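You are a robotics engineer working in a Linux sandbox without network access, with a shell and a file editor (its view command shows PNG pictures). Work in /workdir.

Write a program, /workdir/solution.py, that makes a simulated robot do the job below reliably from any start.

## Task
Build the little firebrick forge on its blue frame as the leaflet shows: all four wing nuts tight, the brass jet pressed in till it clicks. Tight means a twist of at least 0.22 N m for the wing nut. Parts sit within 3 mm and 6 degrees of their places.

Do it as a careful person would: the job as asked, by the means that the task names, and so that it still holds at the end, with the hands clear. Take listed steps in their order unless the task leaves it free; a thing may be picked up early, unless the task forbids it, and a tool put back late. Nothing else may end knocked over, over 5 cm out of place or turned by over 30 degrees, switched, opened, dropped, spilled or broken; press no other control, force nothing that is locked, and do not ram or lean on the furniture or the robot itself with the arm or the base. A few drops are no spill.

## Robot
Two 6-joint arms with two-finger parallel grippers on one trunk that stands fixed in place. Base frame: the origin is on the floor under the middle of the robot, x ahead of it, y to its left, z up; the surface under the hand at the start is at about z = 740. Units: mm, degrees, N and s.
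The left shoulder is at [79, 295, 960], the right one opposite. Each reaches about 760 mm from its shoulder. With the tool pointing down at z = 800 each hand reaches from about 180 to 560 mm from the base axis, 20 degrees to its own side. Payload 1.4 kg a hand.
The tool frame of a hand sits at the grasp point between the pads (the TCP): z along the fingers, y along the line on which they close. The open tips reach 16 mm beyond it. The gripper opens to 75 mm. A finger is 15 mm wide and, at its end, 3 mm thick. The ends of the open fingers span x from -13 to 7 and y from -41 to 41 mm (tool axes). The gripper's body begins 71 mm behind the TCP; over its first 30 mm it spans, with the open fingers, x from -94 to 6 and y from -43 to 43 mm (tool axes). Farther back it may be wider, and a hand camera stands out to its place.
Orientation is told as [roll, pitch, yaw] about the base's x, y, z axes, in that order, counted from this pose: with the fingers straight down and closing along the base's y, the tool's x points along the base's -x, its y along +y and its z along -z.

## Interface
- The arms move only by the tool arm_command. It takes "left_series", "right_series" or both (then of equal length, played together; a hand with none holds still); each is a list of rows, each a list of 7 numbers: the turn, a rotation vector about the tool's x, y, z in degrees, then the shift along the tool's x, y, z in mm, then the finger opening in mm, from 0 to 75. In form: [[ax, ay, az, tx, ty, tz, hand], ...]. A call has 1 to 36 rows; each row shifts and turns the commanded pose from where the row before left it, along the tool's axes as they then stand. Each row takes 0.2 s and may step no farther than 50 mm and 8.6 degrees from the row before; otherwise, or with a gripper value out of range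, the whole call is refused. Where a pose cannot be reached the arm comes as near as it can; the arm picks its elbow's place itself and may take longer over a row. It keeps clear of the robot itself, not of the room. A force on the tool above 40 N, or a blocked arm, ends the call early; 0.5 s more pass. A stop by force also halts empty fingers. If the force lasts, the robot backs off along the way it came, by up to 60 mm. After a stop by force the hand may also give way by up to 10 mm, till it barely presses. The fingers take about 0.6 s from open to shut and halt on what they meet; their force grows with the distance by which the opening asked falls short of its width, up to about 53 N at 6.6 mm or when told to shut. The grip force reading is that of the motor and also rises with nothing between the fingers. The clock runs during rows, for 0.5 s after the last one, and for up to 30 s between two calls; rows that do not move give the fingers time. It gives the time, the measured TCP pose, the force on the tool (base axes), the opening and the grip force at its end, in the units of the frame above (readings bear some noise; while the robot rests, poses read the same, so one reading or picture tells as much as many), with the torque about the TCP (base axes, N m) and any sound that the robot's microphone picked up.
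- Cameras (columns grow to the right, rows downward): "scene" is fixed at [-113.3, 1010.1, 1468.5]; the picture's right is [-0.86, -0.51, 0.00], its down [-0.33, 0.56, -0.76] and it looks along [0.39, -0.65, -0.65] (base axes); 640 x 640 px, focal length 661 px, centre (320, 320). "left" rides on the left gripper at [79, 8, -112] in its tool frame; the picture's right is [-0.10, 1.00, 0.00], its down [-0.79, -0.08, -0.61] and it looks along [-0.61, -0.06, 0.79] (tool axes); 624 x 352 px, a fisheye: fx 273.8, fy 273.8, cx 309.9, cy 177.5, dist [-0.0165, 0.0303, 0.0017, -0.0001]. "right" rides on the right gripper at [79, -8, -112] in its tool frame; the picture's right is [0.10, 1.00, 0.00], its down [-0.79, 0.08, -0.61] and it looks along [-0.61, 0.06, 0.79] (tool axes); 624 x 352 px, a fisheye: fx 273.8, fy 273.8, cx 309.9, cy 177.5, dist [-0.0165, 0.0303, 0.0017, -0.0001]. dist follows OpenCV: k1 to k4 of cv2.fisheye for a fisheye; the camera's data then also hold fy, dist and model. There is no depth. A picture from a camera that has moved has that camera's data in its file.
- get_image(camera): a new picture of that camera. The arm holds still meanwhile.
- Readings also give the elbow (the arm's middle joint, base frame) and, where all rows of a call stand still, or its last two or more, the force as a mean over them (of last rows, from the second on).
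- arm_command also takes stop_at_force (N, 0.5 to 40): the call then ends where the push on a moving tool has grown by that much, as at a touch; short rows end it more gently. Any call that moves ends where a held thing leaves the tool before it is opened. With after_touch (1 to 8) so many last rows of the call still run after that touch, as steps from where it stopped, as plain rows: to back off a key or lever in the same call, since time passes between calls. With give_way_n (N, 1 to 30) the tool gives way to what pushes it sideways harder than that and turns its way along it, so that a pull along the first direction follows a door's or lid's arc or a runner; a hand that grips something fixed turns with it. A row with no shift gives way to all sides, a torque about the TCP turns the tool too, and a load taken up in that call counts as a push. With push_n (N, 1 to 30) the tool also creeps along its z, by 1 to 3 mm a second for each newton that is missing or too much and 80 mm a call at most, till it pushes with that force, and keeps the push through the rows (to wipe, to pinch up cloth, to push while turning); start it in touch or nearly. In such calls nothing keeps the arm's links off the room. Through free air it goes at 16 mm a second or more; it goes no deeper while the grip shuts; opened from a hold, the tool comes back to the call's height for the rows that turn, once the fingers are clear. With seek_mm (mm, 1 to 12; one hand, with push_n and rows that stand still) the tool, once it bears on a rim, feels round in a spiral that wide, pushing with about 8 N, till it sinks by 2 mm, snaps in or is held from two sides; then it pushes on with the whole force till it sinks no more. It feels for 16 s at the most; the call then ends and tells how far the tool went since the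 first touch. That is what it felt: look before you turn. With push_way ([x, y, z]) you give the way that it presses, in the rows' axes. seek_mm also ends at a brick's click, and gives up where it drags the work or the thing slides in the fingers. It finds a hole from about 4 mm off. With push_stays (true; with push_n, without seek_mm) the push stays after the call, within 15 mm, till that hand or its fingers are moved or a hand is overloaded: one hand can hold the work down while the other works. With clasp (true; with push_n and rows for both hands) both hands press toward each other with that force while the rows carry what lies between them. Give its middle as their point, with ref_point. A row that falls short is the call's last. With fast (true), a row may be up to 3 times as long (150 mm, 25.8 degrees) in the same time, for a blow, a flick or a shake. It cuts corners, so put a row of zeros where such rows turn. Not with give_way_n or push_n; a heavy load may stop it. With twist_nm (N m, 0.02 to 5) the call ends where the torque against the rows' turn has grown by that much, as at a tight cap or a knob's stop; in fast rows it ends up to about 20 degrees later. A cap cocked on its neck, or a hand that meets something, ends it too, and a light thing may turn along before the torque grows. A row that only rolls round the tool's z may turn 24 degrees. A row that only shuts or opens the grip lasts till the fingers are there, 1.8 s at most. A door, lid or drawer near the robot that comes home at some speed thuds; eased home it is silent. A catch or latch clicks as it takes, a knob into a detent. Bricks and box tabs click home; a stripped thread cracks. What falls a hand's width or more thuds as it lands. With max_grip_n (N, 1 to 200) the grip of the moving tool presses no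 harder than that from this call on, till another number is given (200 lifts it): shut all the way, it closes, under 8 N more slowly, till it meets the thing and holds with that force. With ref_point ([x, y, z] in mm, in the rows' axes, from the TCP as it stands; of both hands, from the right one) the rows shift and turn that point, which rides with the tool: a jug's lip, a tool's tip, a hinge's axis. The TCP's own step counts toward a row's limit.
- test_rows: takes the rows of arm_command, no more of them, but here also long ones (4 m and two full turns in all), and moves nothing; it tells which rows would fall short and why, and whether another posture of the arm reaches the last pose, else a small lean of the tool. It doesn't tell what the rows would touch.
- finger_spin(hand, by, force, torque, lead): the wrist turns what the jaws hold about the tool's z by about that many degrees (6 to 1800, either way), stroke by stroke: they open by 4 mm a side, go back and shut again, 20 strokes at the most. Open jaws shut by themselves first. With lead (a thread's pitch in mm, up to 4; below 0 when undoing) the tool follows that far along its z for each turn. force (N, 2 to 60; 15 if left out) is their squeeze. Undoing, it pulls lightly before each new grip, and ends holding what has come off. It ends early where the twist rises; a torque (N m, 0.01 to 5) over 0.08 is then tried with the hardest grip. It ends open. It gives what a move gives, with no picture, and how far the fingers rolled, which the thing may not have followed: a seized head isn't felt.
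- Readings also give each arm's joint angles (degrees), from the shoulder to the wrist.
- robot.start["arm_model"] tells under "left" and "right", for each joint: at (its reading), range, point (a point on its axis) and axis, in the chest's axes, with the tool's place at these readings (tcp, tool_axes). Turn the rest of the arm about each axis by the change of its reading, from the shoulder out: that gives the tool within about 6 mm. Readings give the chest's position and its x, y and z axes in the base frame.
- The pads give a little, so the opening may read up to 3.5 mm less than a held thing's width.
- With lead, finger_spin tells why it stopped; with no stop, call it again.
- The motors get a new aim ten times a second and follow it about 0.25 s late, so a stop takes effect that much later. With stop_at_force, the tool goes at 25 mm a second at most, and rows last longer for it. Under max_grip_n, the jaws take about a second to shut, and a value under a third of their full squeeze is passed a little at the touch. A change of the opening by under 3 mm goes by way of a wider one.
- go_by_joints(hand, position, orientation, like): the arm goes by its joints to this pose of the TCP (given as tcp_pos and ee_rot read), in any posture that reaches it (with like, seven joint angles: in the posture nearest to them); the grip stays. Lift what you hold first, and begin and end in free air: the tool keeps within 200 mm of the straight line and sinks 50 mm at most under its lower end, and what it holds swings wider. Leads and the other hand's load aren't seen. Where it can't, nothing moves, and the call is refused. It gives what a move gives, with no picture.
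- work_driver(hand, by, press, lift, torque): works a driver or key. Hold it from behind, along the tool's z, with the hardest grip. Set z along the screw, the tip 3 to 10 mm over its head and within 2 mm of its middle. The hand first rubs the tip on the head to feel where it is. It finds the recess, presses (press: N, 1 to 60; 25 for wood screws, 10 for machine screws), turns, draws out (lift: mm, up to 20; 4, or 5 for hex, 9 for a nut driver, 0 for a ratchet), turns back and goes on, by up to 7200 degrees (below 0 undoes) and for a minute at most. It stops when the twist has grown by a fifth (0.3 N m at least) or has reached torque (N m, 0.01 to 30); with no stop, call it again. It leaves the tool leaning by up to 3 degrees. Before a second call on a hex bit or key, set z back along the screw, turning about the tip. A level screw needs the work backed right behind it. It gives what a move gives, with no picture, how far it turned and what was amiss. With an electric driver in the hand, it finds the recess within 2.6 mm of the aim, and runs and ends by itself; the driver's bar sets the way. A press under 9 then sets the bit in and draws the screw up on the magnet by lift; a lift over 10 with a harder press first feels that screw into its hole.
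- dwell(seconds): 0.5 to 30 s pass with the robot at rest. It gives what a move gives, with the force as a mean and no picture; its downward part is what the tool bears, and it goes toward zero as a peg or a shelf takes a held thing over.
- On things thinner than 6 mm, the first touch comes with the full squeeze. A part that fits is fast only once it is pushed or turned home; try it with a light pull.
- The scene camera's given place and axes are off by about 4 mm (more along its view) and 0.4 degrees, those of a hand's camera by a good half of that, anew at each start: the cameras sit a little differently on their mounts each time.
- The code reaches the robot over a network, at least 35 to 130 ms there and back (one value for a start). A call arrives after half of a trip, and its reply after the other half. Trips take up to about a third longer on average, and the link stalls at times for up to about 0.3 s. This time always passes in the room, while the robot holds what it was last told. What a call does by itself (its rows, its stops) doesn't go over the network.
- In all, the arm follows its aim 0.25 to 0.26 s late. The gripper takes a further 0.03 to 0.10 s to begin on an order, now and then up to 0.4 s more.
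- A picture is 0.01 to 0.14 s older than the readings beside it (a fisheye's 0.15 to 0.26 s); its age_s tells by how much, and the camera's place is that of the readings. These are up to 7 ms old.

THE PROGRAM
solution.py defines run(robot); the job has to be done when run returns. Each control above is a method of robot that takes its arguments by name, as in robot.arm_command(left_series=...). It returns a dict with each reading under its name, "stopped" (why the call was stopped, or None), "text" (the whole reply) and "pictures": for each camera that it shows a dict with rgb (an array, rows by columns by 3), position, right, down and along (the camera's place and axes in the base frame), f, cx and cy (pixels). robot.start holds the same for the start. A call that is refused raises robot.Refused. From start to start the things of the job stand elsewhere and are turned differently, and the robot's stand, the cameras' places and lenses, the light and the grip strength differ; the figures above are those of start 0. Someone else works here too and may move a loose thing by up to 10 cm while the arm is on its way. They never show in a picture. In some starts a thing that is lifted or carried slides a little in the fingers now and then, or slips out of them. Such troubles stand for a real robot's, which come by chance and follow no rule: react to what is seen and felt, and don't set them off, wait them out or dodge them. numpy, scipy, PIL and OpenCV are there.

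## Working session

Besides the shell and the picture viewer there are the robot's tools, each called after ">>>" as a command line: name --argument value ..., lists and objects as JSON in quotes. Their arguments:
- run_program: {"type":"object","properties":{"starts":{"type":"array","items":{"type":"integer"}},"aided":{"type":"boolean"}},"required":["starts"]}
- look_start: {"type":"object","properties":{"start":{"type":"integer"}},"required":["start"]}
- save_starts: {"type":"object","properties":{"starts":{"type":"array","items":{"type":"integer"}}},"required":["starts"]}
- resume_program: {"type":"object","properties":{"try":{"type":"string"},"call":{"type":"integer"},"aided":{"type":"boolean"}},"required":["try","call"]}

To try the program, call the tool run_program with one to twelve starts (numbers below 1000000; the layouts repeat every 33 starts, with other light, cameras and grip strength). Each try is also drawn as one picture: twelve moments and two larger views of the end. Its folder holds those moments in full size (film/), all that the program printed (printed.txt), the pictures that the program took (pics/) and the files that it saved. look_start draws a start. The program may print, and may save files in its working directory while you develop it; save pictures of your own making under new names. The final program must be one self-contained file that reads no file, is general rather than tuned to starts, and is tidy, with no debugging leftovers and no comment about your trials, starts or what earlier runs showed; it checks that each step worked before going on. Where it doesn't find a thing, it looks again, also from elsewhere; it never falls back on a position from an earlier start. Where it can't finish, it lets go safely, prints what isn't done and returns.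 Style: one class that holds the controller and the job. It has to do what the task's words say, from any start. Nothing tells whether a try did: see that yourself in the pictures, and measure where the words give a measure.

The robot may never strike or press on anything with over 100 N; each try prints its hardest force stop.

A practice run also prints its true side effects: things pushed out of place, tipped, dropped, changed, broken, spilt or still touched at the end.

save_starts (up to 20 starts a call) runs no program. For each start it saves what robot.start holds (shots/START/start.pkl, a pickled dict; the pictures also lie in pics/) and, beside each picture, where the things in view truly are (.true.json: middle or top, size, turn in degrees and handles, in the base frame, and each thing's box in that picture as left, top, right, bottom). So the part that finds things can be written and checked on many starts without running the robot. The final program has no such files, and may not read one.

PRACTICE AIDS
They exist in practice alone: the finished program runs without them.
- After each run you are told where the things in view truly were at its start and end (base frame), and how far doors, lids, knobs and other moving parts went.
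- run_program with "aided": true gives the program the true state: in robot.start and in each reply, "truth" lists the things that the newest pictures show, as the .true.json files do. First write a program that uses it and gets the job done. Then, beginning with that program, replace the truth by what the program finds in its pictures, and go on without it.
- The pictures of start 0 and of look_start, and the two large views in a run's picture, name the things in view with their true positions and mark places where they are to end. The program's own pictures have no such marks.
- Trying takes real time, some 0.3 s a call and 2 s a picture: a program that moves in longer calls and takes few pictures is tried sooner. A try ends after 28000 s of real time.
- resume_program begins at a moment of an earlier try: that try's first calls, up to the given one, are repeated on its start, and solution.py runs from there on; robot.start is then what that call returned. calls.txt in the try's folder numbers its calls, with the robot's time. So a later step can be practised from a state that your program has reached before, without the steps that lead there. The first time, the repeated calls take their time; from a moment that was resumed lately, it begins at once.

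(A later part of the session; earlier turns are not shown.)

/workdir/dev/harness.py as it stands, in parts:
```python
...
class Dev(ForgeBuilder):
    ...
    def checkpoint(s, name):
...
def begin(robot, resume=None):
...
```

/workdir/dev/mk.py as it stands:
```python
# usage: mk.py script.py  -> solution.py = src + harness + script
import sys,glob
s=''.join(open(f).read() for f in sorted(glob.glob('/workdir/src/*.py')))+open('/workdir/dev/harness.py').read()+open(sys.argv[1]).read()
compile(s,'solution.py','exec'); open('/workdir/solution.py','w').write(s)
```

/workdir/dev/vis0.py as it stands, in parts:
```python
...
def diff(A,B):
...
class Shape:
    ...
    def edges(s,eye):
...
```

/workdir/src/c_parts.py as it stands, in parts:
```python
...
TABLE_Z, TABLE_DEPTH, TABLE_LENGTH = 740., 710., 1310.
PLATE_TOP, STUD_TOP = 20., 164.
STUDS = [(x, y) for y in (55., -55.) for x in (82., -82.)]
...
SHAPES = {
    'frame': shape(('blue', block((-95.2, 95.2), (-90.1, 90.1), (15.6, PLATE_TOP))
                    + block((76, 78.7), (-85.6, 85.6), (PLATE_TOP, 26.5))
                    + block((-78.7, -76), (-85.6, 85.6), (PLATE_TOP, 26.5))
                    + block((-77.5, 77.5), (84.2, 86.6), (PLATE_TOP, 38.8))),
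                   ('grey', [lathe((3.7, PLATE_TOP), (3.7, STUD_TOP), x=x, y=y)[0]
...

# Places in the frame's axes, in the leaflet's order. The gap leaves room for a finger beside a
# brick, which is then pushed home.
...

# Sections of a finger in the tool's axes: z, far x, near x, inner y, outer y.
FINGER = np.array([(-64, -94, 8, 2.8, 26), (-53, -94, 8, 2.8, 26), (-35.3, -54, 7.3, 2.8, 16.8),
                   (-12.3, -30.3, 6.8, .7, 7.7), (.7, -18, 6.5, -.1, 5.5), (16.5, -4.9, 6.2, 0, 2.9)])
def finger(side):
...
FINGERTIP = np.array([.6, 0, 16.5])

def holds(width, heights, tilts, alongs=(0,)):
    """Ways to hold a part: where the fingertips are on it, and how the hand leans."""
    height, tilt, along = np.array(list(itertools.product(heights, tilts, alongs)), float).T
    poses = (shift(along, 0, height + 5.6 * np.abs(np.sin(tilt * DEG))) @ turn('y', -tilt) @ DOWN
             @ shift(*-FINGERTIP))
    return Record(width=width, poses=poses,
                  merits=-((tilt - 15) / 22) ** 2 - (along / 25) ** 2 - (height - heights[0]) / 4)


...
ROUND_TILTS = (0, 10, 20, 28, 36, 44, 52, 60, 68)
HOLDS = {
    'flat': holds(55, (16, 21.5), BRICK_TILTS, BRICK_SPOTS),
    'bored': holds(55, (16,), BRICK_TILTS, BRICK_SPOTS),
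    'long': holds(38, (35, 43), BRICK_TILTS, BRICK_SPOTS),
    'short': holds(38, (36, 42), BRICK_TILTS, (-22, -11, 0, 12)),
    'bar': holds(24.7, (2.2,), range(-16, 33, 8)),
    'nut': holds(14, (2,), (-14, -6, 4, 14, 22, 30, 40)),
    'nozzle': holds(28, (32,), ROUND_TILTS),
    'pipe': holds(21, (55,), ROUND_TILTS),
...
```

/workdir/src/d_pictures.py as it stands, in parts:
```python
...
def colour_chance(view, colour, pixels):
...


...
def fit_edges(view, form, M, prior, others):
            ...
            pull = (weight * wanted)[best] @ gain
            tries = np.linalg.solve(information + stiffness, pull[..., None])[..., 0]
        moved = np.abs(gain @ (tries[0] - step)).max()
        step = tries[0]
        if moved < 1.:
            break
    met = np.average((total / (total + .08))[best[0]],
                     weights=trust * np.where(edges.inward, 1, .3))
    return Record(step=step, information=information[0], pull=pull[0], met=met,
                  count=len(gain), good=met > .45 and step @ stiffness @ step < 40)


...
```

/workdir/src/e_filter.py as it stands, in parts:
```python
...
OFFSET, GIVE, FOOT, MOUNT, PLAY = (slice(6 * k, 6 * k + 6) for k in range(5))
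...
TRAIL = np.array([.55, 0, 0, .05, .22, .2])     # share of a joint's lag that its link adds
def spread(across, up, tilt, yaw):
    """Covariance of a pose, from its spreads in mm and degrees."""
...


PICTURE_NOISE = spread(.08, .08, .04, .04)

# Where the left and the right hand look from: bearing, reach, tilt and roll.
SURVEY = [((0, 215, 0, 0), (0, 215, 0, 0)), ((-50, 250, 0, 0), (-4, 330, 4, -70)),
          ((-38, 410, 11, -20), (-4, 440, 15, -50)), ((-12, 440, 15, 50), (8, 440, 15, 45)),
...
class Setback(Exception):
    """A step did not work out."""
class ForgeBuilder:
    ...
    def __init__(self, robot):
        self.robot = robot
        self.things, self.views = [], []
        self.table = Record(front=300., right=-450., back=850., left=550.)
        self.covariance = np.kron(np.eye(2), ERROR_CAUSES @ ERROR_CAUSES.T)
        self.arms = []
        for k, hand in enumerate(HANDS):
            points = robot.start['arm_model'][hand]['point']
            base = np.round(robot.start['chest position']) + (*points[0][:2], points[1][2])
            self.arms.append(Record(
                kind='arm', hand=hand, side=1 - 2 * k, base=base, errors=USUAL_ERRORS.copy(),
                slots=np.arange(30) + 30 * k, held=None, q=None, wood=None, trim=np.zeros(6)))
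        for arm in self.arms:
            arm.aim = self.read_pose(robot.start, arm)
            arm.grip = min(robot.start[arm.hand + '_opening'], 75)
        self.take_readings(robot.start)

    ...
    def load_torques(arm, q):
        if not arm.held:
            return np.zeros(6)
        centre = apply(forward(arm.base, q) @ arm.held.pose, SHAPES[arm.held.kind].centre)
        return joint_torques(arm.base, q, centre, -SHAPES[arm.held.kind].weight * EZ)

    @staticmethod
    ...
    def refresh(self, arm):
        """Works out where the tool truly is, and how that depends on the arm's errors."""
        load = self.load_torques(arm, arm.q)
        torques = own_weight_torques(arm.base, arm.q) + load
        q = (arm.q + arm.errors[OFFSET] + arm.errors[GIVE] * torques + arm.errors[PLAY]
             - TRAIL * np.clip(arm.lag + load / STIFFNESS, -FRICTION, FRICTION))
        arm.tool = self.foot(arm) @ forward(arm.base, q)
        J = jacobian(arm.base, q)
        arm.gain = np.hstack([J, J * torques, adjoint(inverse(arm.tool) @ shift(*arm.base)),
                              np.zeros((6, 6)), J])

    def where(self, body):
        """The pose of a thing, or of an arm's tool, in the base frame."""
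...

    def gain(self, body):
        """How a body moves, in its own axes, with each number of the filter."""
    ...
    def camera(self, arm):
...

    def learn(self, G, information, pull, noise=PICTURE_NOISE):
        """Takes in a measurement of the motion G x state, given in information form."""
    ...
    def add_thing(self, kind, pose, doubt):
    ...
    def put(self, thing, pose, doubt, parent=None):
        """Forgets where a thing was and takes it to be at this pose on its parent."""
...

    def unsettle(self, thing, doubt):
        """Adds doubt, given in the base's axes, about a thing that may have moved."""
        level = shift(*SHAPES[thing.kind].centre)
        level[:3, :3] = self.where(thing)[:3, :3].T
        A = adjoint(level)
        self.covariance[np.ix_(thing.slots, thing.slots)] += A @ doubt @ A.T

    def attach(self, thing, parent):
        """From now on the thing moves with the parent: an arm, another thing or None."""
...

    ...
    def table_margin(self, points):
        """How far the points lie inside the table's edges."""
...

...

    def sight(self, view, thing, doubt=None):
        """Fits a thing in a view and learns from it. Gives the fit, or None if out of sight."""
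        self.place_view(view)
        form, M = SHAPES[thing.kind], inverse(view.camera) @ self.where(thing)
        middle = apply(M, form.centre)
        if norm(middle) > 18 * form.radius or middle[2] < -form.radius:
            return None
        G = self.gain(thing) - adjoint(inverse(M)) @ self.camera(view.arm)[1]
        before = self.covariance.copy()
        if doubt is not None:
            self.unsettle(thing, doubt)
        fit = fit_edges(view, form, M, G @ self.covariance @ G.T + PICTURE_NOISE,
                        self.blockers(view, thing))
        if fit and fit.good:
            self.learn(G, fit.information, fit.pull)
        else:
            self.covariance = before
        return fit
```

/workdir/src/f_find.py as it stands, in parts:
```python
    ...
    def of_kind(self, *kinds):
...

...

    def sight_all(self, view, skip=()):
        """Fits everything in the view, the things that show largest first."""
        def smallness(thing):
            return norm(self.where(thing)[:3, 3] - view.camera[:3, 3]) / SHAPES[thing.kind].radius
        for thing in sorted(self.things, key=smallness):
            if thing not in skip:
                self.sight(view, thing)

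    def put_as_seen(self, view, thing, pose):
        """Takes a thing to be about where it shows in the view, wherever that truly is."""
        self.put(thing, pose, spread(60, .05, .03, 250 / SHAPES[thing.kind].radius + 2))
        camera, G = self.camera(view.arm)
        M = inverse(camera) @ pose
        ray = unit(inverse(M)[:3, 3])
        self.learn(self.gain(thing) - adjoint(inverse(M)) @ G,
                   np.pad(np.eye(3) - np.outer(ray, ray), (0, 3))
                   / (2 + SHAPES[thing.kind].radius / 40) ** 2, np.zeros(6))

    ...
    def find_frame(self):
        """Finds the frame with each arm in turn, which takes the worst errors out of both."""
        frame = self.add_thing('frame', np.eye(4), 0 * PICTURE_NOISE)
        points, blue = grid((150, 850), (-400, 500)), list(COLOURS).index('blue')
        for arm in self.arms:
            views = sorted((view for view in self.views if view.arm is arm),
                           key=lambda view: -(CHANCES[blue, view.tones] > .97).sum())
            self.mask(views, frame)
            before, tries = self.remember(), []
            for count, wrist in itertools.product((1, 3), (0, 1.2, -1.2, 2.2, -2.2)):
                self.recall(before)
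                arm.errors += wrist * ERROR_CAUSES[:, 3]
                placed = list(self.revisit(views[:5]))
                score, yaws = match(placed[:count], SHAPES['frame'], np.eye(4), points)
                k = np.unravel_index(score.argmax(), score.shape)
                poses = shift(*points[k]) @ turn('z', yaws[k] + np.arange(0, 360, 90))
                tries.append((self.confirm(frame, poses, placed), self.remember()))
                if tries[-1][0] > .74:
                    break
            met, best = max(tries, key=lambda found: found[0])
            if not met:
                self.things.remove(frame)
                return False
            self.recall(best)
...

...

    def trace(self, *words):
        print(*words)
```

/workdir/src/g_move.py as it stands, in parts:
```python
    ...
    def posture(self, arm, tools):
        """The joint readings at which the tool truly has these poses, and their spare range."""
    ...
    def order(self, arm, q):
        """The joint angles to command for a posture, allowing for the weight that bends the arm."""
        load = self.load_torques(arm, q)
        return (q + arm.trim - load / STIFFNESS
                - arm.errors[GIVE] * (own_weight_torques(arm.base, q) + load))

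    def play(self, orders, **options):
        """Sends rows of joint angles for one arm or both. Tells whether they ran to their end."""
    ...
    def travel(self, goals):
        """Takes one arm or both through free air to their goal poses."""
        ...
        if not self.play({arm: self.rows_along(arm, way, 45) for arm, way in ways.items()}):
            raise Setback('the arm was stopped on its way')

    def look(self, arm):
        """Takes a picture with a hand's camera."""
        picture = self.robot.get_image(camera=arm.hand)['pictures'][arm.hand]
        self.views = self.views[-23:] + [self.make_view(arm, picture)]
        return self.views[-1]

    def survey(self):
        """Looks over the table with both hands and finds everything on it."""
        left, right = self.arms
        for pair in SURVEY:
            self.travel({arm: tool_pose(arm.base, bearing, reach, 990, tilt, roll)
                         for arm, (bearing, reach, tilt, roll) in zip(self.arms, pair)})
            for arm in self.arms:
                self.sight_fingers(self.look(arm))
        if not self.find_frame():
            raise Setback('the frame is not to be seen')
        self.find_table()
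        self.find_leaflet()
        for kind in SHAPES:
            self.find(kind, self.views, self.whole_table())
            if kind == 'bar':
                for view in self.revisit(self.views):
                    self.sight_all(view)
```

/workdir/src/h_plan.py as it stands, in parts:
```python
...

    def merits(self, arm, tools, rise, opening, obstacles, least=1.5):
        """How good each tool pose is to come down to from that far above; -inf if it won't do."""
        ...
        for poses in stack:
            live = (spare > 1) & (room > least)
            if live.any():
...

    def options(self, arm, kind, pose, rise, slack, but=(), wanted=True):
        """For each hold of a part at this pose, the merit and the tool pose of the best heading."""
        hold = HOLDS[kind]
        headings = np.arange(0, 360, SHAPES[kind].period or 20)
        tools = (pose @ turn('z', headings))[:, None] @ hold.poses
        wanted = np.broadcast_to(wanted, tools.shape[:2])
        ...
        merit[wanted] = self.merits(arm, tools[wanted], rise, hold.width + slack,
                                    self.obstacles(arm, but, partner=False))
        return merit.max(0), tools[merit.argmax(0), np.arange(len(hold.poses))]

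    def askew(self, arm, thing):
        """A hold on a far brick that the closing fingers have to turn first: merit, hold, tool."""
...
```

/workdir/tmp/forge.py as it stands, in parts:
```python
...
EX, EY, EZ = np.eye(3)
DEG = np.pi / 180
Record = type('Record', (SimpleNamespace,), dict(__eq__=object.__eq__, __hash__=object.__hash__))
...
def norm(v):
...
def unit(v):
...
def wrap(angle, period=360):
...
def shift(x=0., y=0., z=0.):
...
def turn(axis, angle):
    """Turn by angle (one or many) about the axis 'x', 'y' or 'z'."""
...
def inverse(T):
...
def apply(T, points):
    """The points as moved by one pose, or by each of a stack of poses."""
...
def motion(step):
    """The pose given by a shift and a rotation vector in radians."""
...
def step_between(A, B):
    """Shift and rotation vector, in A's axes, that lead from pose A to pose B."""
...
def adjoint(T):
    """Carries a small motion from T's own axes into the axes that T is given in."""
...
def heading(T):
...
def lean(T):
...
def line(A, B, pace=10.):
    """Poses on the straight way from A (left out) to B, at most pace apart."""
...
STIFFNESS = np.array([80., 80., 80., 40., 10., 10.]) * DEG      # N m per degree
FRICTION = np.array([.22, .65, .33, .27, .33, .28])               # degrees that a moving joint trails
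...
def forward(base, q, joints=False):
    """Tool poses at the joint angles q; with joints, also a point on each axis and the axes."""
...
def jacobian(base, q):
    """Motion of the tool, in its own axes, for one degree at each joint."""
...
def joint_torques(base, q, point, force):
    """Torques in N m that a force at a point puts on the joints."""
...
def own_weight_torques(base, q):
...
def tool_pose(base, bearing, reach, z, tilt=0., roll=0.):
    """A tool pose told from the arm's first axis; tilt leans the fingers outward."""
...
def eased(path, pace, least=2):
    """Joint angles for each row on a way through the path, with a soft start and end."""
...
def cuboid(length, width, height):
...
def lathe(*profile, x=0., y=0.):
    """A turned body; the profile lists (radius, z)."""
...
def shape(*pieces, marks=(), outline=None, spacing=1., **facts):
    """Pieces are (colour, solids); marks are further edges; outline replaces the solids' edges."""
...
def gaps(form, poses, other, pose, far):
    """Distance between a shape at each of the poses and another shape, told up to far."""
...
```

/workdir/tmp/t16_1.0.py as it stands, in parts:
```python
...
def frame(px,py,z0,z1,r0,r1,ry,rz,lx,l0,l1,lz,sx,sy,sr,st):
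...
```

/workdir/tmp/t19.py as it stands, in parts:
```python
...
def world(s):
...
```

```bash
cd /workdir
python - <<'E'
p='/workdir/src/c_parts.py'; s=open(p).read()
s=s.replace("def holds(width, heights, tilts, alongs=(0,)):","def holds(width, heights, tilts, alongs=(0,), every=180):")
s=s.replace("return Record(width=width, poses=poses,","return Record(width=width, poses=poses, headings=turn('z', np.arange(0, 360, every)),")
s=s.replace("ROUND_TILTS),","ROUND_TILTS, every=20),")
s=s.replace("    'nozzle': holds(","    'stud': holds(8, (132,), ROUND_TILTS, every=20),\n    'nozzle': holds(")
a=s.index("# Places in the frame's axes"); b=s.index("# Sections of a finger")
s=s[:a]+'''
def place(kind, x, y, z, depth=0., gap=0.):
    """A place in the frame's axes. A part goes depth deep between guides, or onto a stud or into
    a socket; a brick is set down gap beside its place, to leave room for a finger."""
    return Record(kind=kind, pose=shift(x, y, z) @ turn('z', 90 * (kind == 'long')),
                  depth=depth, gap=gap)


PLACES = [place('flat', 0, 55.3, 20, 7), place('flat', 0, 0, 20, 7, -10),
          place('flat', 0, -55.3, 20, 7, -10),
          place('long', 56, 0, 52), place('long', -56, 0, 52), place('short', 0, 63.5, 52),
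          place('bored', 0, 0, 109), place('flat', 0, 55.3, 109, 0, 10),
          place('flat', 0, -55.3, 109, 0, -10),
          place('bar', 0, 55, 141, 23), place('bar', 0, -55, 141, 23),
          *[place('nut', x, y, 151, 13) for x, y in STUDS],
          place('nozzle', 0, 0, 115.3, 25.7), place('pipe', 0, 0, 144, 18),
          place('bell', 0, 0, 209, 20), place('jet', 0, 0, 247, 12.3)]
FORGE = shape(('blue', cuboid(200, 180, 170) + lathe((25, 170), (25, 290))), spacing=3.)

'''+s[b:]
open(p,'w').write(s)

p='/workdir/src/e_filter.py'; s=open(p).read()
s=s.replace('''        if not arm.held:
            return np.zeros(6)
        centre = apply(forward(arm.base, q) @ arm.held.pose, SHAPES[arm.held.kind].centre)
        return joint_torques(arm.base, q, centre, -SHAPES[arm.held.kind].weight * EZ)
''','''        centre, weight = FINGERTIP, arm.burden
        if arm.held:
            form = SHAPES[arm.held.kind]
            centre, weight = apply(arm.held.pose, form.centre), form.weight + arm.burden
        return joint_torques(arm.base, q, apply(forward(arm.base, q), centre), -weight * EZ)
''')
s=s.replace("trim=np.zeros(6)","burden=0.")
s=s.replace('''        torques = own_weight_torques(arm.base, arm.q) + load
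        q = (arm.q + arm.errors[OFFSET] + arm.errors[GIVE] * torques + arm.errors[PLAY]
             - TRAIL * np.clip(arm.lag + load / STIFFNESS, -FRICTION, FRICTION))
''','''        strain = arm.lag + load / STIFFNESS
        touch = (np.clip(strain, -1.5 * FRICTION, 1.5 * FRICTION) - strain) * STIFFNESS
        torques = own_weight_torques(arm.base, arm.q) + load + touch
        q = (arm.q + arm.errors[OFFSET] + arm.errors[GIVE] * torques + arm.errors[PLAY]
             - TRAIL * np.clip(strain, -FRICTION, FRICTION))
''')
s=s.replace('''        """Adds doubt, given in the base's axes, about a thing that may have moved."""
        level = shift(*SHAPES[thing.kind].centre)
        level[:3, :3] = self.where(thing)[:3, :3].T
        A = adjoint(level)
''','''        """Adds doubt about a thing: in the tool's axes if it is held, else in the base's."""
        level = shift(*SHAPES[thing.kind].centre)
        level[:3, :3] = self.where(thing)[:3, :3].T
        A = adjoint(inverse(thing.pose) @ shift(z=10) if thing.parent in self.arms else level)
''')
s=s.replace("        self.things, self.views = [], []\n","        self.things, self.views, self.built = [], [], []\n")
open(p,'w').write(s)

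p='/workdir/src/d_pictures.py'; s=open(p).read()
s=s.replace("    return Record(step=step, information","""    inside = edges.pixels + 1.5 * edges.inward[:, None] * edges.across
    filled = colour_chance(view, edges.colours[:, None], inside[:, None]).mean()
    return Record(filled=filled, step=step, information""")
open(p,'w').write(s)

p='/workdir/src/f_find.py'; s=open(p).read()
a=s.index("    def sight_all"); b=s.index("    def put_as_seen")
s=s[:a]+'''    def sight_all(self, view, moved=None, doubt=None):
        """Fits everything in the view, the largest first, and last a thing that may have moved."""
        def smallness(thing):
            return norm(self.where(thing)[:3, 3] - view.camera[:3, 3]) / SHAPES[thing.kind].radius

        log = []
        for thing in sorted(self.things, key=lambda thing: (thing is moved, smallness(thing))):
            held = thing.parent in self.arms
            if held and thing.parent is not view.arm:
                continue
            fit = self.sight(view, thing, doubt if thing is moved else SLIP / 50 if held else None)
            if fit and not fit.good and fit.count > 40:
                fit = self.sight(view, thing, SLIP if held else SHOVE, .6)
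                log.append('~')
            thing.fit = fit
            if fit and (fit.good or fit.count > 25):
                thing.misses = 0 if fit.good or fit.filled > .6 else thing.misses + 1
                if thing is moved or held or not fit.good or thing.kind == 'frame':
                    log.append('%s%s %d %.2f %.2f' % (thing.kind, '' if fit.good else '!', fit.count, fit.met, fit.filled))
        self.trace('  see', *log)
        return bool(moved and moved.fit and moved.fit.good)

'''+s[b:]
s=s.replace("    def trace(self, *words):\n        print(*words)\n","    def trace(self, *words):\n        pass\n\n    def checkpoint(self, name):\n        pass\n")
open(p,'w').write(s)
p='/workdir/src/e_filter.py'; s=open(p).read()
s=s.replace("def sight(self, view, thing, doubt=None):","def sight(self, view, thing, doubt=None, enough=.45):")
s=s.replace("        if fit and fit.good:\n            self.learn(G, fit.information, fit.pull)\n        else","        if fit:\n            fit.good &= fit.met > enough\n        if fit and fit.good:\n            self.learn(G, fit.information, fit.pull)\n        else")
s=s.replace("PICTURE_NOISE = spread(.08, .08, .04, .04)\n","PICTURE_NOISE = spread(.08, .08, .04, .04)\nSHOVE = spread(3, .05, .03, 3)\nSLIP = np.diag(np.square([4, .3, 4, 2 * DEG, 8 * DEG, 2 * DEG]))\n")
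open(p,'w').write(s)

p='/workdir/src/g_move.py'; s=open(p).read()
s=s.replace("(q + arm.trim - load / STIFFNESS\n                - arm.errors","(q - load / STIFFNESS\n                - arm.errors")
s=s.replace('''            raise Setback('the arm was stopped on its way')
''','''            raise Setback('the arm was stopped on its way')
        for arm in goals:
            strain = arm.lag + self.load_torques(arm, arm.q) / STIFFNESS
            arm.aim = forward(arm.base, arm.q + arm.lag - .2 * strain)

    def reach(self, arm, goal):
        """Takes a hand to the goal, with the other one out of the way."""
        idle = self.other(arm)
        home = tool_pose(idle.base, 12 + 24 * idle.side, 225, 990)
        if norm(idle.tool[:3, 3] - home[:3, 3]) > 30:
            self.travel({idle: home})
        self.travel({arm: goal})

    def straight_rows(self, arm, goal, pace=14., least=2):
        """Rows for a straight move, each joint led by as much as its friction holds it back."""
        path = self.posture(arm, np.array([arm.tool, *line(arm.tool, goal)]))[0]
        orders = np.array([self.order(arm, q) for q in path])
        return eased(orders, pace, least) + .8 * np.clip(path[-1] - path[0], -FRICTION, FRICTION)

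    def glide(self, arm, goal, pace=14.):
        return self.play({arm: self.straight_rows(arm, goal, pace)})

    def settle(self, arm, goal, within, point=FINGERTIP, height=1.3, twist=1.5):
        """Corrects the command till a point of the tool is where it is at the goal pose.

        The last bit is left to the wrist, whose joints move in the smallest jerks.
        """
        for count in range(9):
            miss = apply(goal, point) - apply(arm.tool, point)
            spin = (arm.tool[:3, :3] @ step_between(arm.tool, goal)[3:])[2] / DEG
            loose = 1 + count / 8
            if max(norm(miss[:2]) / within, abs(miss[2]) / height, abs(spin) / twist) < loose:
                break
            if abs(miss[2]) > height * loose or norm(miss[:2]) > 3:
                change = .8 * np.diff(self.posture(arm, np.array([arm.tool, goal]))[0], axis=0)[0]
            else:
                level = shift(*apply(arm.tool, point))
                J = adjoint(inverse(level) @ arm.tool) @ jacobian(arm.base, arm.q)
                J = J[[0, 1, 5], 3:] * [[1 / within], [1 / within], [1 / DEG / twist]]
                change = np.r_[0, 0, 0, 1.1 * np.linalg.solve(
                    J.T @ J + .2 * np.eye(3), J.T @ np.r_[miss[:2] / within, spin / twist])]
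            self.play({arm: [arm.q + arm.lag + change.clip(-2, 2)]})
        self.trace('  settle', count, miss, spin)

    def grip(self, arm, opening, **options):
        arm.grip = float(np.clip(opening, 0, 75))
        self.play({arm: [arm.q + arm.lag]}, **options)
''')
s=s.replace('''    def survey(self):''','''    def observe(self, arm, moved=None, doubt=SHOVE):
        return self.sight_all(self.look(arm), moved, doubt)

    def survey(self):''').replace("        left, right = self.arms\n","")
open(p,'w').write(s)

p='/workdir/src/h_plan.py'; s=open(p).read()
s=s.replace('''        headings = np.arange(0, 360, SHAPES[kind].period or 20)
        tools = (pose @ turn('z', headings))[:, None] @ hold.poses''','''        tools = (pose @ hold.headings)[:, None] @ hold.poses''')
s=s.replace("but=(), wanted=True):","but=(), wanted=True, more=()):").replace("self.obstacles(arm, but, partner=False))\n        return merit.max(0)","[*self.obstacles(arm, but, partner=False), *more])\n        return merit.max(0)")
a=s.index("    def askew")
s=s[:a]+'''    def pickups(self, arm, thing, wanted=True, more=()):
        return self.options(arm, thing.kind, self.where(thing), HOLDS[thing.kind].rise, 14,
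                            [thing], wanted, more)

    def askew(self, arm, thing):
        """Like pickups, for a far brick that the closing fingers have to turn their way."""
        hold, form, pose = HOLDS[thing.kind], SHAPES[thing.kind], self.where(thing)
        tips = apply(hold.poses, FINGERTIP[None])[:, 0]
        obstacles = self.obstacles(arm, [thing], partner=False)
        angles = np.tile([10, 20, 28, 35, 42, -10, -20, -28, -35, -42], 2)[:, None]
        turned = (pose @ turn('z', np.repeat([0, 180], 10)[:, None]) @ shift(*tips.T)
                  @ turn('z', angles) @ shift(*-tips.T))
        tools = turned @ hold.poses
        merit = self.merits(arm, tools.reshape(-1, 4, 4), hold.rise, 75, obstacles + [(form, pose)])
        live = np.flatnonzero(merit > -np.inf)
        for other in obstacles[2:]:
            merit[live[gaps(form, turned.reshape(-1, 4, 4)[live], *other, 3.) < 2]] -= 50
        merit = merit.reshape(len(angles), -1) - np.abs(angles) / 5
        return merit.max(0), tools[merit.argmax(0), np.arange(len(tips))]

    def free_spots(self, thing, arms, reserved):
        """Free poses on the table for a thing, those that suit these arms best first."""
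        form = SHAPES[thing.kind]
        x, y, yaw = np.mgrid[self.table.front + 30:640:25, -520:600:25,
                             0:form.period or 1:30].reshape(3, -1)
        poses = shift(x, y, TABLE_Z) @ turn('z', yaw)
        cost = norm(poses[:, :2, 3] - self.where(thing)[:2, 3]) / 250
        for arm in arms:
            out = poses[:, :2, 3] - arm.base[:2]
            radial = np.abs((unit(out) * poses[:, :2, 0]).sum(1))
            cost += ((norm(out) - 350) / 90) ** 2 - radial * bool(form.period)
        cost[self.table_margin(apply(poses, form.hull[:8])).min(1) < 15] = np.inf
        cost[y < self.table.right + 100] = np.inf
        others = [(SHAPES[t.kind], self.where(t)) for t in self.things if t is not thing]
        for other, pose in others + reserved:
            live = np.flatnonzero(cost < 12)
            room = gaps(form, poses[live], other, pose, 70.)
            cost[live] += np.where(room < 20, np.inf, (70 - room) / 70 * other.high[2] / 80)
        while cost.min() < 12:
            best = cost.argmin()
            yield poses[best]
            cost[np.hypot(x - x[best], y - y[best]) + np.abs(yaw - yaw[best]) < 45] = np.inf

    def choose_site(self):
        """Where to build so that both hands reach: the pose, and the things that are in the way."""
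        start = self.where(self.frame)
        yaw = heading(start) - np.clip(wrap(heading(start), 90), -26, 26)
        farthest = 400 + 25 * np.sin(yaw * DEG) ** 2
        x, y = np.mgrid[max(self.table.front + 100, 350):farthest + 21:10, -40:81:10].reshape(2, -1)
        sites = shift(x, y, TABLE_Z) @ turn('z', yaw)
        cost = (norm(sites[:, :2, 3] - start[:2, 3]) / 300 + (y / 60) ** 4
                + (np.maximum(x - farthest + 20, 0) / 35) ** 2)
        sweeps = np.array([[start @ motion(step_between(start, site) * part)
                            for part in np.linspace(.15, 1, 7)] for site in sites])
        blocked = {}
        for thing in self.things:
            if thing is not self.frame:
                room = gaps(FORGE, sweeps.reshape(-1, 4, 4), SHAPES[thing.kind],
                            self.where(thing), 40.).reshape(len(sites), -1)
                blocked[thing] = room.min(1) < 9
                fixed = thing.kind in ('rest', 'pipe', 'leaflet')
                cost += blocked[thing] * (100 if fixed else 1) + fixed * (40 - room[:, -1]) / 20
        best = cost.argmin()
        return sweeps[best], [thing for thing in blocked if blocked[thing][best]]

    def stud_holds(self, site):
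        """For each hand a tool pose, in the frame's axes, on one of two opposite studs."""
        hold, start, found = HOLDS['stud'], self.where(self.frame), {}
        for arm, stud in itertools.product(self.arms, STUDS):
            tools = ((shift(*stud) @ hold.headings)[:, None] @ hold.poses).reshape(-1, 4, 4)
            merit = np.tile(hold.merits, len(hold.headings))
            for pose in (start, site):
                obstacles = self.obstacles(arm, [self.frame], False) + [(SHAPES['frame'], pose)]
                merit = merit + self.merits(arm, pose @ tools, hold.rise, 36, obstacles)
            found[arm, stud] = merit.max(), tools[merit.argmax()]
        pairs = [{arm: found[arm, (arm.side * x, arm.side * y)] for arm in self.arms}
                 for x, y in STUDS if apply(site, np.array([x, y, 0]))[1] > site[1, 3]]
        best = max(pairs, key=lambda pair: sum(merit for merit, _ in pair.values()))
        if min(merit for merit, _ in best.values()) == -np.inf:
            raise Setback('the frame is out of reach')
        return {arm: tool for arm, (_, tool) in best.items()}
'''
open(p,'w').write(s)
p='/workdir/src/c_parts.py'; s=open(p).read()
s=s.replace("def holds(width, heights,","def holds(width, rise, heights,").replace("Record(width=width, poses=poses, headings","Record(width=width, rise=rise, poses=poses, headings")
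for k,r in dict(flat=30,bored=30,long=34,short=32,bar=26,nut=32,stud=46,nozzle=32,pipe=46,bell=34,jet=44).items():
    import re
    s=re.sub(r"('%s': holds\([0-9.]+), "%k,r"\1, %d, "%r,s)
open(p,'w').write(s)
p='/workdir/src/f_find.py'; s=open(p).read()
s=s.replace("        frame = self.add_thing('frame'","        frame = self.frame = self.add_thing('frame'")
open(p,'w').write(s)
E
cat > src/i_handle.py <<'E'

    # ------------------------------------------------------------ picking up and putting down

    def check_grip(self, arm):
        thing = arm.held
        if arm.opening < HOLDS[thing.kind].width - 5:
            arm.held, arm.burden = None, 0.
            self.attach(thing, None)
            thing.misses = 9
            raise Setback(f'the {thing.kind} is not in the hand')

    def pick(self, arm, thing, tool, opening):
        """Takes a thing, with the hand at the tool pose, and lifts it."""
        hold = HOLDS[thing.kind]
        grasp = inverse(self.where(thing)) @ tool
        self.trace('PICK', thing.kind, arm.hand, tool[:3, 3], 'tilt %.0f' % (180 - lean(tool)), apply(grasp, FINGERTIP), self.posture(arm, tool)[0])
        arm.grip = arm.opening = min(opening, 75)
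        self.reach(arm, shift(z=hold.rise) @ tool)
        if not self.observe(arm, thing) or norm((self.where(thing) @ grasp - tool)[:3, 3]) > 10:
            thing.misses += 2
            raise Setback(f'the {thing.kind} is not where it was')
        self.settle(arm, shift(z=hold.rise - 4) @ self.where(thing) @ grasp, 2.5, height=6, twist=3)
        self.glide(arm, shift(z=1) @ self.where(thing) @ grasp)
        if SHAPES[thing.kind].radius < 50 or thing.kind == 'bar':
            self.observe(arm, thing, SHOVE / 9)
        self.settle(arm, self.where(thing) @ grasp, 1.2)
        self.grip(arm, 0)
        self.attach(thing, arm)
        self.square_up(thing)
        arm.held = thing
        self.trace('  grip', arm.opening)
        self.check_grip(arm)
        self.glide(arm, shift(z=hold.rise) @ arm.tool)
        self.inspect(arm, SLIP / 4)

    def square_up(self, thing):
        """Allows for the closing fingers having centred a thing and turned it their way."""
        pose, pad = thing.pose, shift(*FINGERTIP)
        spin = np.cross(pose[:3, 2], pose[:3, 2] * (1, 0, 1))
        if thing.kind != 'nut' and SHAPES[thing.kind].period:
            spin = np.arcsin(np.cross(pose[:3, 1], EY)) * np.sign(pose[1, 1])
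        pose = pad @ motion(np.r_[0, 0, 0, spin]) @ inverse(pad) @ pose
        thing.pose = shift(y=-apply(pose, SHAPES[thing.kind].centre)[1]) @ pose

    def inspect(self, arm, doubt=SLIP / 16):
        """Checks that the hand still holds its thing, and sees how."""
        self.check_grip(arm)
        before = arm.held.pose
        seen = self.observe(arm, arm.held, doubt)
        d = step_between(before, arm.held.pose)
        self.trace('  inhand', d[:3], d[3:] / DEG)
        return seen

    def aligned(self, thing, target):
        """The target pose, turned as the thing's symmetry allows to be nearest to the thing."""
        yaw = heading(inverse(target) @ self.where(thing))
        if thing.kind == 'nut' or not SHAPES[thing.kind].period:
            return target @ turn('z', yaw)
        return target @ turn('z', yaw - wrap(yaw, 180))

    def misfit(self, thing, target):
        """How far a thing is off the target, in mm and degrees, in the target's axes."""
        goal = self.aligned(thing, target)
        step = step_between(goal, self.where(thing)).reshape(2, 3) @ (inverse(target) @ goal)[:3, :3].T
        return step[0], step[1] / DEG

    def tool_for(self, arm, target, up=0.):
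        return shift(z=up) @ self.aligned(arm.held, target) @ inverse(arm.held.pose)

    def bring(self, arm, target, rise):
        """Carries the held thing to that far above the target."""
        hold = HOLDS[arm.held.kind]
        headings = HOLDS['stud'].headings if arm.held.kind == 'nut' else hold.headings
        tools = target @ headings @ inverse(arm.held.pose)
        merit = self.merits(arm, tools, rise, hold.width + 4, self.obstacles(arm, (), False), -1.5, -1)
        if merit.max() == -np.inf:
            raise Setback(f'the {arm.held.kind} sits badly in the hand')
        self.trace('BRING', target[:3, 3], merit.max(), self.posture(arm, tools[merit.argmax()])[0])
        self.reach(arm, shift(z=rise) @ tools[merit.argmax()])
        self.inspect(arm, SLIP / 4)

    def hover(self, arm, target, up, within, height=1.3):
        """Holds the thing that far above the target."""
        goal, form = self.tool_for(arm, target, up), SHAPES[arm.held.kind]
        if norm(step_between(arm.tool, goal) * (1, 1, 1, 100, 100, 100)) > 7:
            self.glide(arm, goal)
        self.settle(arm, goal, within, arm.held.pose[:3, 3], height, within / form.high[0] / DEG)

    def sink(self, arm, target, up, force):
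        """Lowers the thing to that far above the target and presses it down."""
        rows = self.straight_rows(arm, self.tool_for(arm, target, up), 6.)
        foot = self.where(arm.held)[:3, 3]
        press = joint_torques(arm.base, arm.q, foot, -force * EZ) / STIFFNESS
        self.play({arm: [*rows, rows[-1] + press / 2, rows[-1] + press]})
        self.check_grip(arm)
        off, spin = self.misfit(arm.held, target)
        self.trace('  sink', off, spin, self.reply[arm.hand + '_ft_force'])
        return off[2]

    def release(self, arm, slack, parent=None):
        """Lets the held thing go where it stands and draws the hand up."""
        thing, hold = arm.held, HOLDS[arm.held.kind]
        self.play({arm: [arm.q + arm.lag / 2, arm.q]})
        self.attach(thing, parent)
        arm.held = None
        self.grip(arm, arm.opening + slack)
        self.glide(arm, shift(z=hold.rise) @ arm.tool, 10.)
        return self.observe(arm, thing, spread(1.5, 1, 1.5, 1.5))

    def set_down(self, arm, spot):
        thing = arm.held
        self.bring(arm, spot, 25)
        self.hover(arm, spot, 4, 3, 2.5)
        self.sink(arm, spot, -.5, 1.5)
        self.release(arm, 14)
        self.level(thing, TABLE_Z)

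    def level(self, thing, z):
        """Takes in that a thing stands flat at this height, unless it is seen not to."""
        pose = self.where(thing)
        if lean(pose) < 5 and abs(pose[2, 3] - z) < 3:
            step = step_between(pose, shift(*pose[:2, 3], z) @ turn('z', heading(pose)))
            information = np.diag([0, 0, 25, 1e5, 1e5, 0])
            self.unsettle(thing, spread(.1, .3, .5, 0))
            self.learn(self.gain(thing), information, information @ step)

    def park(self, thing, takers=(), reserved=()):
        """Moves a thing to a free spot where one of the takers can get at it."""
        hold = HOLDS[thing.kind]
        reserved = [(FORGE, pose) for pose in (self.where(self.frame), *reserved)]
        for search, opening in ((self.pickups, hold.width + 14), (self.askew, 75)):
            found = {arm: search(arm, thing) for arm in self.arms}
            for arm in sorted(self.arms, key=lambda arm: -(found[arm][0] + hold.merits).max()):
                merit, tools = found[arm]
                if merit.max() == -np.inf:
                    continue
                arms = [arm] if arm in takers or not takers else self.arms
                for spot in itertools.islice(self.free_spots(thing, arms, reserved), 12):
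                    total = merit + hold.merits + self.options(
                        arm, thing.kind, spot, hold.rise, 14, [thing], merit > -np.inf)[0]
                    if total.max() > -np.inf:
                        self.trace('PARK', thing.kind, spot[:2, 3], total.max())
                        self.pick(arm, thing, tools[total.argmax()], opening)
                        return self.set_down(arm, spot)
        raise Setback(f'no way to move the {thing.kind}')

    def fetch(self, kind, target, rise):
        """Gets a loose part of this kind into a hand that can put it at the target."""
        hold = HOLDS[kind]
        ends = {arm: self.options(arm, kind, target, rise, 4)[0] + hold.merits for arm in self.arms}
        takers = [arm for arm in self.arms if ends[arm].max() > -np.inf]
        for _ in range(3):
            loose = [thing for thing in self.of_kind(kind) if thing not in self.built]
            if not takers or not loose:
                break
            plans = []
            for thing, arm in itertools.product(loose, takers):
                merit, tools = self.pickups(arm, thing, ends[arm] > -np.inf)
                merit += ends[arm]
                plans.append((merit.max(), arm, thing, tools[merit.argmax()]))
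            merit, arm, thing, tool = max(plans, key=lambda plan: plan[0])
            self.trace('FETCH', kind, merit, [float('%.1f' % ends[arm].max()) for arm in self.arms])
            if merit > -np.inf:
                self.pick(arm, thing, tool, hold.width + 14)
                return arm
            self.park(min(loose, key=lambda thing: self.where(thing)[0, 3]), takers)
        raise Setback(f'no way to bring a {kind} to its place')
E
sed -i 's/obstacles, least=1.5):/obstacles, least=1.5, leeway=1.):/; s/(spare > 1)/(spare > leeway)/' src/h_plan.py
cat > src/j_job.py <<'E'

    # ------------------------------------------------------------ the job

    def move_frame(self):
        """Carries the frame, by two opposite studs, to where both hands can build on it."""
        sweep, in_the_way = self.choose_site()
        self.trace('SITE', sweep[-1][:2, 3], heading(sweep[-1]), [t.kind for t in in_the_way])
        off, spin = self.misfit(self.frame, sweep[-1])
        if norm(off) < 15 and abs(spin[2]) < 12:
            return
        for thing in sorted(in_the_way, key=lambda thing: -SHAPES[thing.kind].high[2]):
            self.park(thing, reserved=sweep[::3])
        tools, rise = self.stud_holds(sweep[-1]), shift(z=HOLDS['stud'].rise)
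        self.checkpoint('frame')
        for arm, go in zip(self.arms, (self.reach, lambda arm, goal: self.travel({arm: goal}))):
            arm.grip = arm.opening = 36
            go(arm, rise @ self.where(self.frame) @ tools[arm])
            if not self.observe(arm, self.frame, SHOVE / 9):
                raise Setback('the frame is not where it was')
        self.carry(tools, self.where(self.frame), 0)
        for arm in self.arms:
            self.settle(arm, self.where(self.frame) @ tools[arm], 1.5, height=3, twist=3)
            arm.grip = 0
        self.play({arm: [arm.q + arm.lag] for arm in self.arms})
        self.trace('  grip', [arm.opening for arm in self.arms])
        goal = self.where(self.frame)
        if min(arm.opening for arm in self.arms) > 4:
            for goal, up, share in ((goal, 10, .5), (sweep[-1], 10, .5), (sweep[-1], -2, .4),
                                    (sweep[-1], 0, 0)):
                self.carry(tools, shift(z=up) @ goal, share)
        for arm in self.arms:
            arm.grip = 36
        self.play({arm: [arm.q] * 3 for arm in self.arms})
        self.carry(tools, rise @ goal, 0)
        self.put(self.frame, goal, spread(5, .05, .03, 3))
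        if not all([self.observe(arm, self.frame, None) for arm in self.arms]):
            self.frame.misses = 9
            raise Setback('the frame did not get to its place')
        self.trace('  frame off', *self.misfit(self.frame, goal))

    def carry(self, tools, pose, share):
        """Moves both hands to their holds on the frame at this pose, bearing a share of it."""
        count = max(len(line(arm.tool, pose @ tools[arm], 12.)) for arm in self.arms) + 3
        for arm in self.arms:
            arm.burden = share * SHAPES['frame'].weight
        self.play({arm: self.straight_rows(arm, pose @ tools[arm], 30., count) for arm in self.arms})
        self.trace('  carry', *[(arm.tool - pose @ tools[arm])[:3, 3] for arm in self.arms], [arm.opening for arm in self.arms])

    def target(self, place, gap=0.):
        return self.where(self.frame) @ shift(y=gap) @ place.pose

    def seat(self, arm, place):
        """Lowers the held part onto its place, trying anew while it catches on an edge."""
        for attempt in range(10):
            self.hover(arm, self.target(place, place.gap), place.depth + 4, 2.5, 2.5)
            self.inspect(arm)
            self.hover(arm, self.target(place, place.gap), place.depth + 2.5, .5)
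            target = self.target(place, place.gap)
            height = self.sink(arm, target, max(place.depth - 5, -.5), 1.5)
            if place.depth and height < place.depth - 2:
                height = self.sink(arm, target, -1, 3)
            self.inspect(arm)
            off, spin = self.misfit(arm.held, self.target(place, place.gap))
            self.trace('  seated?', off, spin)
            if off[2] < 1.5 and norm(off[:2]) < 1 + attempt / 4 + bool(place.gap) and abs(spin[2]) < 1.5:
                return
        raise Setback(f'the {place.kind} does not go into its place')

    def push_home(self, arm, thing, place):
        """Pushes a brick against its neighbour with the back of an opening finger."""
        side = np.sign(place.gap)
        hold = HOLDS['push']
        for _ in range(3):
            off, spin = self.misfit(thing, self.target(place))
            self.trace('  push?', off, spin)
            if side * off[1] < .9:
                return
            beside = self.target(place) @ shift(off[0], off[1] + side * 38)
            merit, tools = self.options(arm, 'push', beside, hold.rise, 0)
            merit += hold.merits + self.merits(arm, tools, 0, 2 * abs(off[1]) + 14,
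                                               self.obstacles(arm, [thing], False))
            if merit.max() == -np.inf:
                raise Setback('no room to push the brick home')
            tool, arm.grip = tools[merit.argmax()], 0
            self.reach(arm, shift(z=hold.rise) @ tool)
            self.settle(arm, shift(z=hold.rise - 4) @ tool, 2, height=5)
            self.glide(arm, tool)
            self.settle(arm, tool, 2, height=2, twist=.7)
            self.observe(arm, thing, SHOVE / 9)
            extra = 0
            for _ in range(3):
                edge = apply(inverse(arm.tool) @ self.target(place), np.array([0, side * 27.5, 32]))
                self.grip(arm, 2 * (abs(edge[1]) - np.interp(edge[2], *FINGER.T[[0, 4]]) + extra))
                thing.pose = shift(y=place.pose[1, 3] - thing.pose[1, 3]) @ thing.pose
                self.grip(arm, 0)
                self.observe(arm, thing, SHOVE / 4)
                off, spin = self.misfit(thing, self.target(place))
                self.trace('  pushed', off, spin)
                extra += side * off[1]
                if side * off[1] < .7:
                    break
            self.glide(arm, shift(z=hold.rise) @ arm.tool)

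    def fit(self, place):
        rise = max(STUD_TOP + 9 - place.pose[2, 3], place.depth + 16)
        if place.kind == 'flat' and not place.pose[1, 3]:
            rise = 45
        elif place.kind in ('long', 'short'):
            rise = 35 if place.kind == 'long' else 66
        arm = self.fetch(place.kind, self.target(place, place.gap), rise)
        thing = arm.held
        self.bring(arm, self.target(place, place.gap), rise)
        self.checkpoint('held ' + place.kind)
        self.hover(arm, self.target(place, place.gap), rise - 3, 1., 4)
        self.seat(arm, place)
        self.release(arm, 4.5, self.frame)
        self.level(thing, TABLE_Z + place.pose[2, 3])
        if place.gap:
            self.push_home(arm, thing, place)
        self.built.append(thing)
        self.trace('DONE', place.kind, *self.misfit(thing, self.target(place)))
E
sed -i "s/    'stud': holds(/    'push': holds(0, 28, (17,), BRICK_TILTS),\n    'stud': holds(/" src/c_parts.py
cat > dev/x_a.py <<'E'
def run(robot):
    b=begin(robot); b.survey(); b.checkpoint('survey')
    try:
        b.move_frame()
        for p in PLACES[:11]:
            b.checkpoint(p.kind); b.fit(p)
        b.checkpoint('end')
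    except Setback as e: print('setback',e,len(b.built))
E
python dev/mk.py dev/x_a.py
cat > tmp/t20.py <<'E'
from t19 import *
for s in eval(sys.argv[1]):
    t0=time.time(); b=world(s); b.frame=b.things[0]; sw,w=b.choose_site(); t1=time.time()
    try: h=b.stud_holds(sw[-1]); o=[round(180-lean(t)) for t in h.values()]
    except Setback as e: o=e
    print(s,b.frame.pose[:2,3],sw[-1][:2,3],'%.0f'%heading(sw[-1]),[t.kind for t in w],o,'%.1f %.1f'%(t1-t0,time.time()-t1))
E
cd tmp; python -c "import t8"; python t20.py "range(0,17)" > o1.txt 2>&1 & python t20.py "range(17,33)" > o2.txt 2>&1; wait; cat o1.txt o2.txt
```

```text
0 [450. 185.] [420.  20.] -90 ['long', 'nut'] [10, 28] 0.3 1.3
1 [479. -22.] [420. -10.] -90 ['bar'] [10, 20] 0.2 1.2
2 [476. 150.] [430.  40.] -90 ['long'] [20, 28] 0.2 1.4
3 [494. 139.] [370.  30.] -90 ['long', 'bar'] [20, 28] 0.3 1.6
4 [494.  -2.] [410.   0.] -0 ['bar'] [36, 10] 0.2 1.5
5 [480. 174.] [440.  20.] 90 ['long', 'bell'] [20, 28] 0.3 1.3
6 [485.  -1.] [410.   0.] -90 ['bar'] [28, 10] 0.2 1.2
7 [450.  94.] [430.  30.] -90 [] [20, 10] 0.3 1.5
8 [488.  68.] [400.  20.] -90 ['bar'] [20, 20] 0.3 1.4
9 [451.   1.] [420.   0.] -90 [] [20, 10] 0.3 1.5
10 [524. 179.] [400.  20.] -90 ['bar', 'bar', 'nozzle', 'nut'] [28, 36] 0.2 1.2
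11 [607.  24.] [380.  10.] -180 ['bar', 'bar'] [52, 28] 0.2 1.3
12 [447.  22.] [420.  10.] -90 [] [10, 20] 0.3 1.7
13 [526.  31.] [410.  30.] -90 ['bar'] [28, 20] 0.2 1.5
14 [433. 135.] [420.  20.] -90 ['long'] [10, 20] 0.3 1.2
15 [500.  62.] [410.  30.] -90 ['bar', 'nut'] [20, 20] 0.2 1.3
16 [478. 192.] [380.  40.] -180 ['long', 'bar', 'short', 'nozzle'] [20, 28] 0.2 1.3
17 [477. 104.] [380.  60.] 180 ['bar'] [28, 20] 0.1 1.1
18 [434.  -9.] [420. -10.] -90 [] [10, 20] 0.2 1.2
19 [446.  73.] [410.  50.] 90 [] [10, 10] 0.2 1.6
20 [529. -31.] [380. -10.] 172 ['bar', 'bar'] [20, 28] 0.2 1.5
21 [532.  56.] [410.  10.] -90 ['bar', 'bar'] [28, 20] 0.3 1.4
22 [501.  41.] [380.  30.] -0 ['bar', 'bar'] [36, 10] 0.2 1.5
23 [507. -14.] [410. -10.] 90 ['bar'] [20, 28] 0.2 1.5
24 [582.  36.] [430.  10.] -90 ['bar'] [28, 44] 0.2 1.3
25 [485.  70.] [410.  20.] -90 ['bar'] [20, 20] 0.2 1.5
26 [425. 144.] [440.  20.] -90 ['long'] [20, 20] 0.3 1.6
27 [476. 149.] [440.  20.] -90 ['long'] [20, 28] 0.3 1.5
28 [374. -13.] [370. -10.] -90 [] [20, 10] 0.3 1.8
29 [494. -15.] [410. -10.] -90 ['bar'] [28, 10] 0.3 1.4
30 [469. 147.] [420.  70.] -90 [] [10, 28] 0.3 1.5
31 [440. 180.] [400.  20.] -90 ['long', 'nut'] [10, 28] 0.2 1.7
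32 [479.  63.] [410.  30.] -90 ['bar'] [20, 10] 0.3 1.7
```

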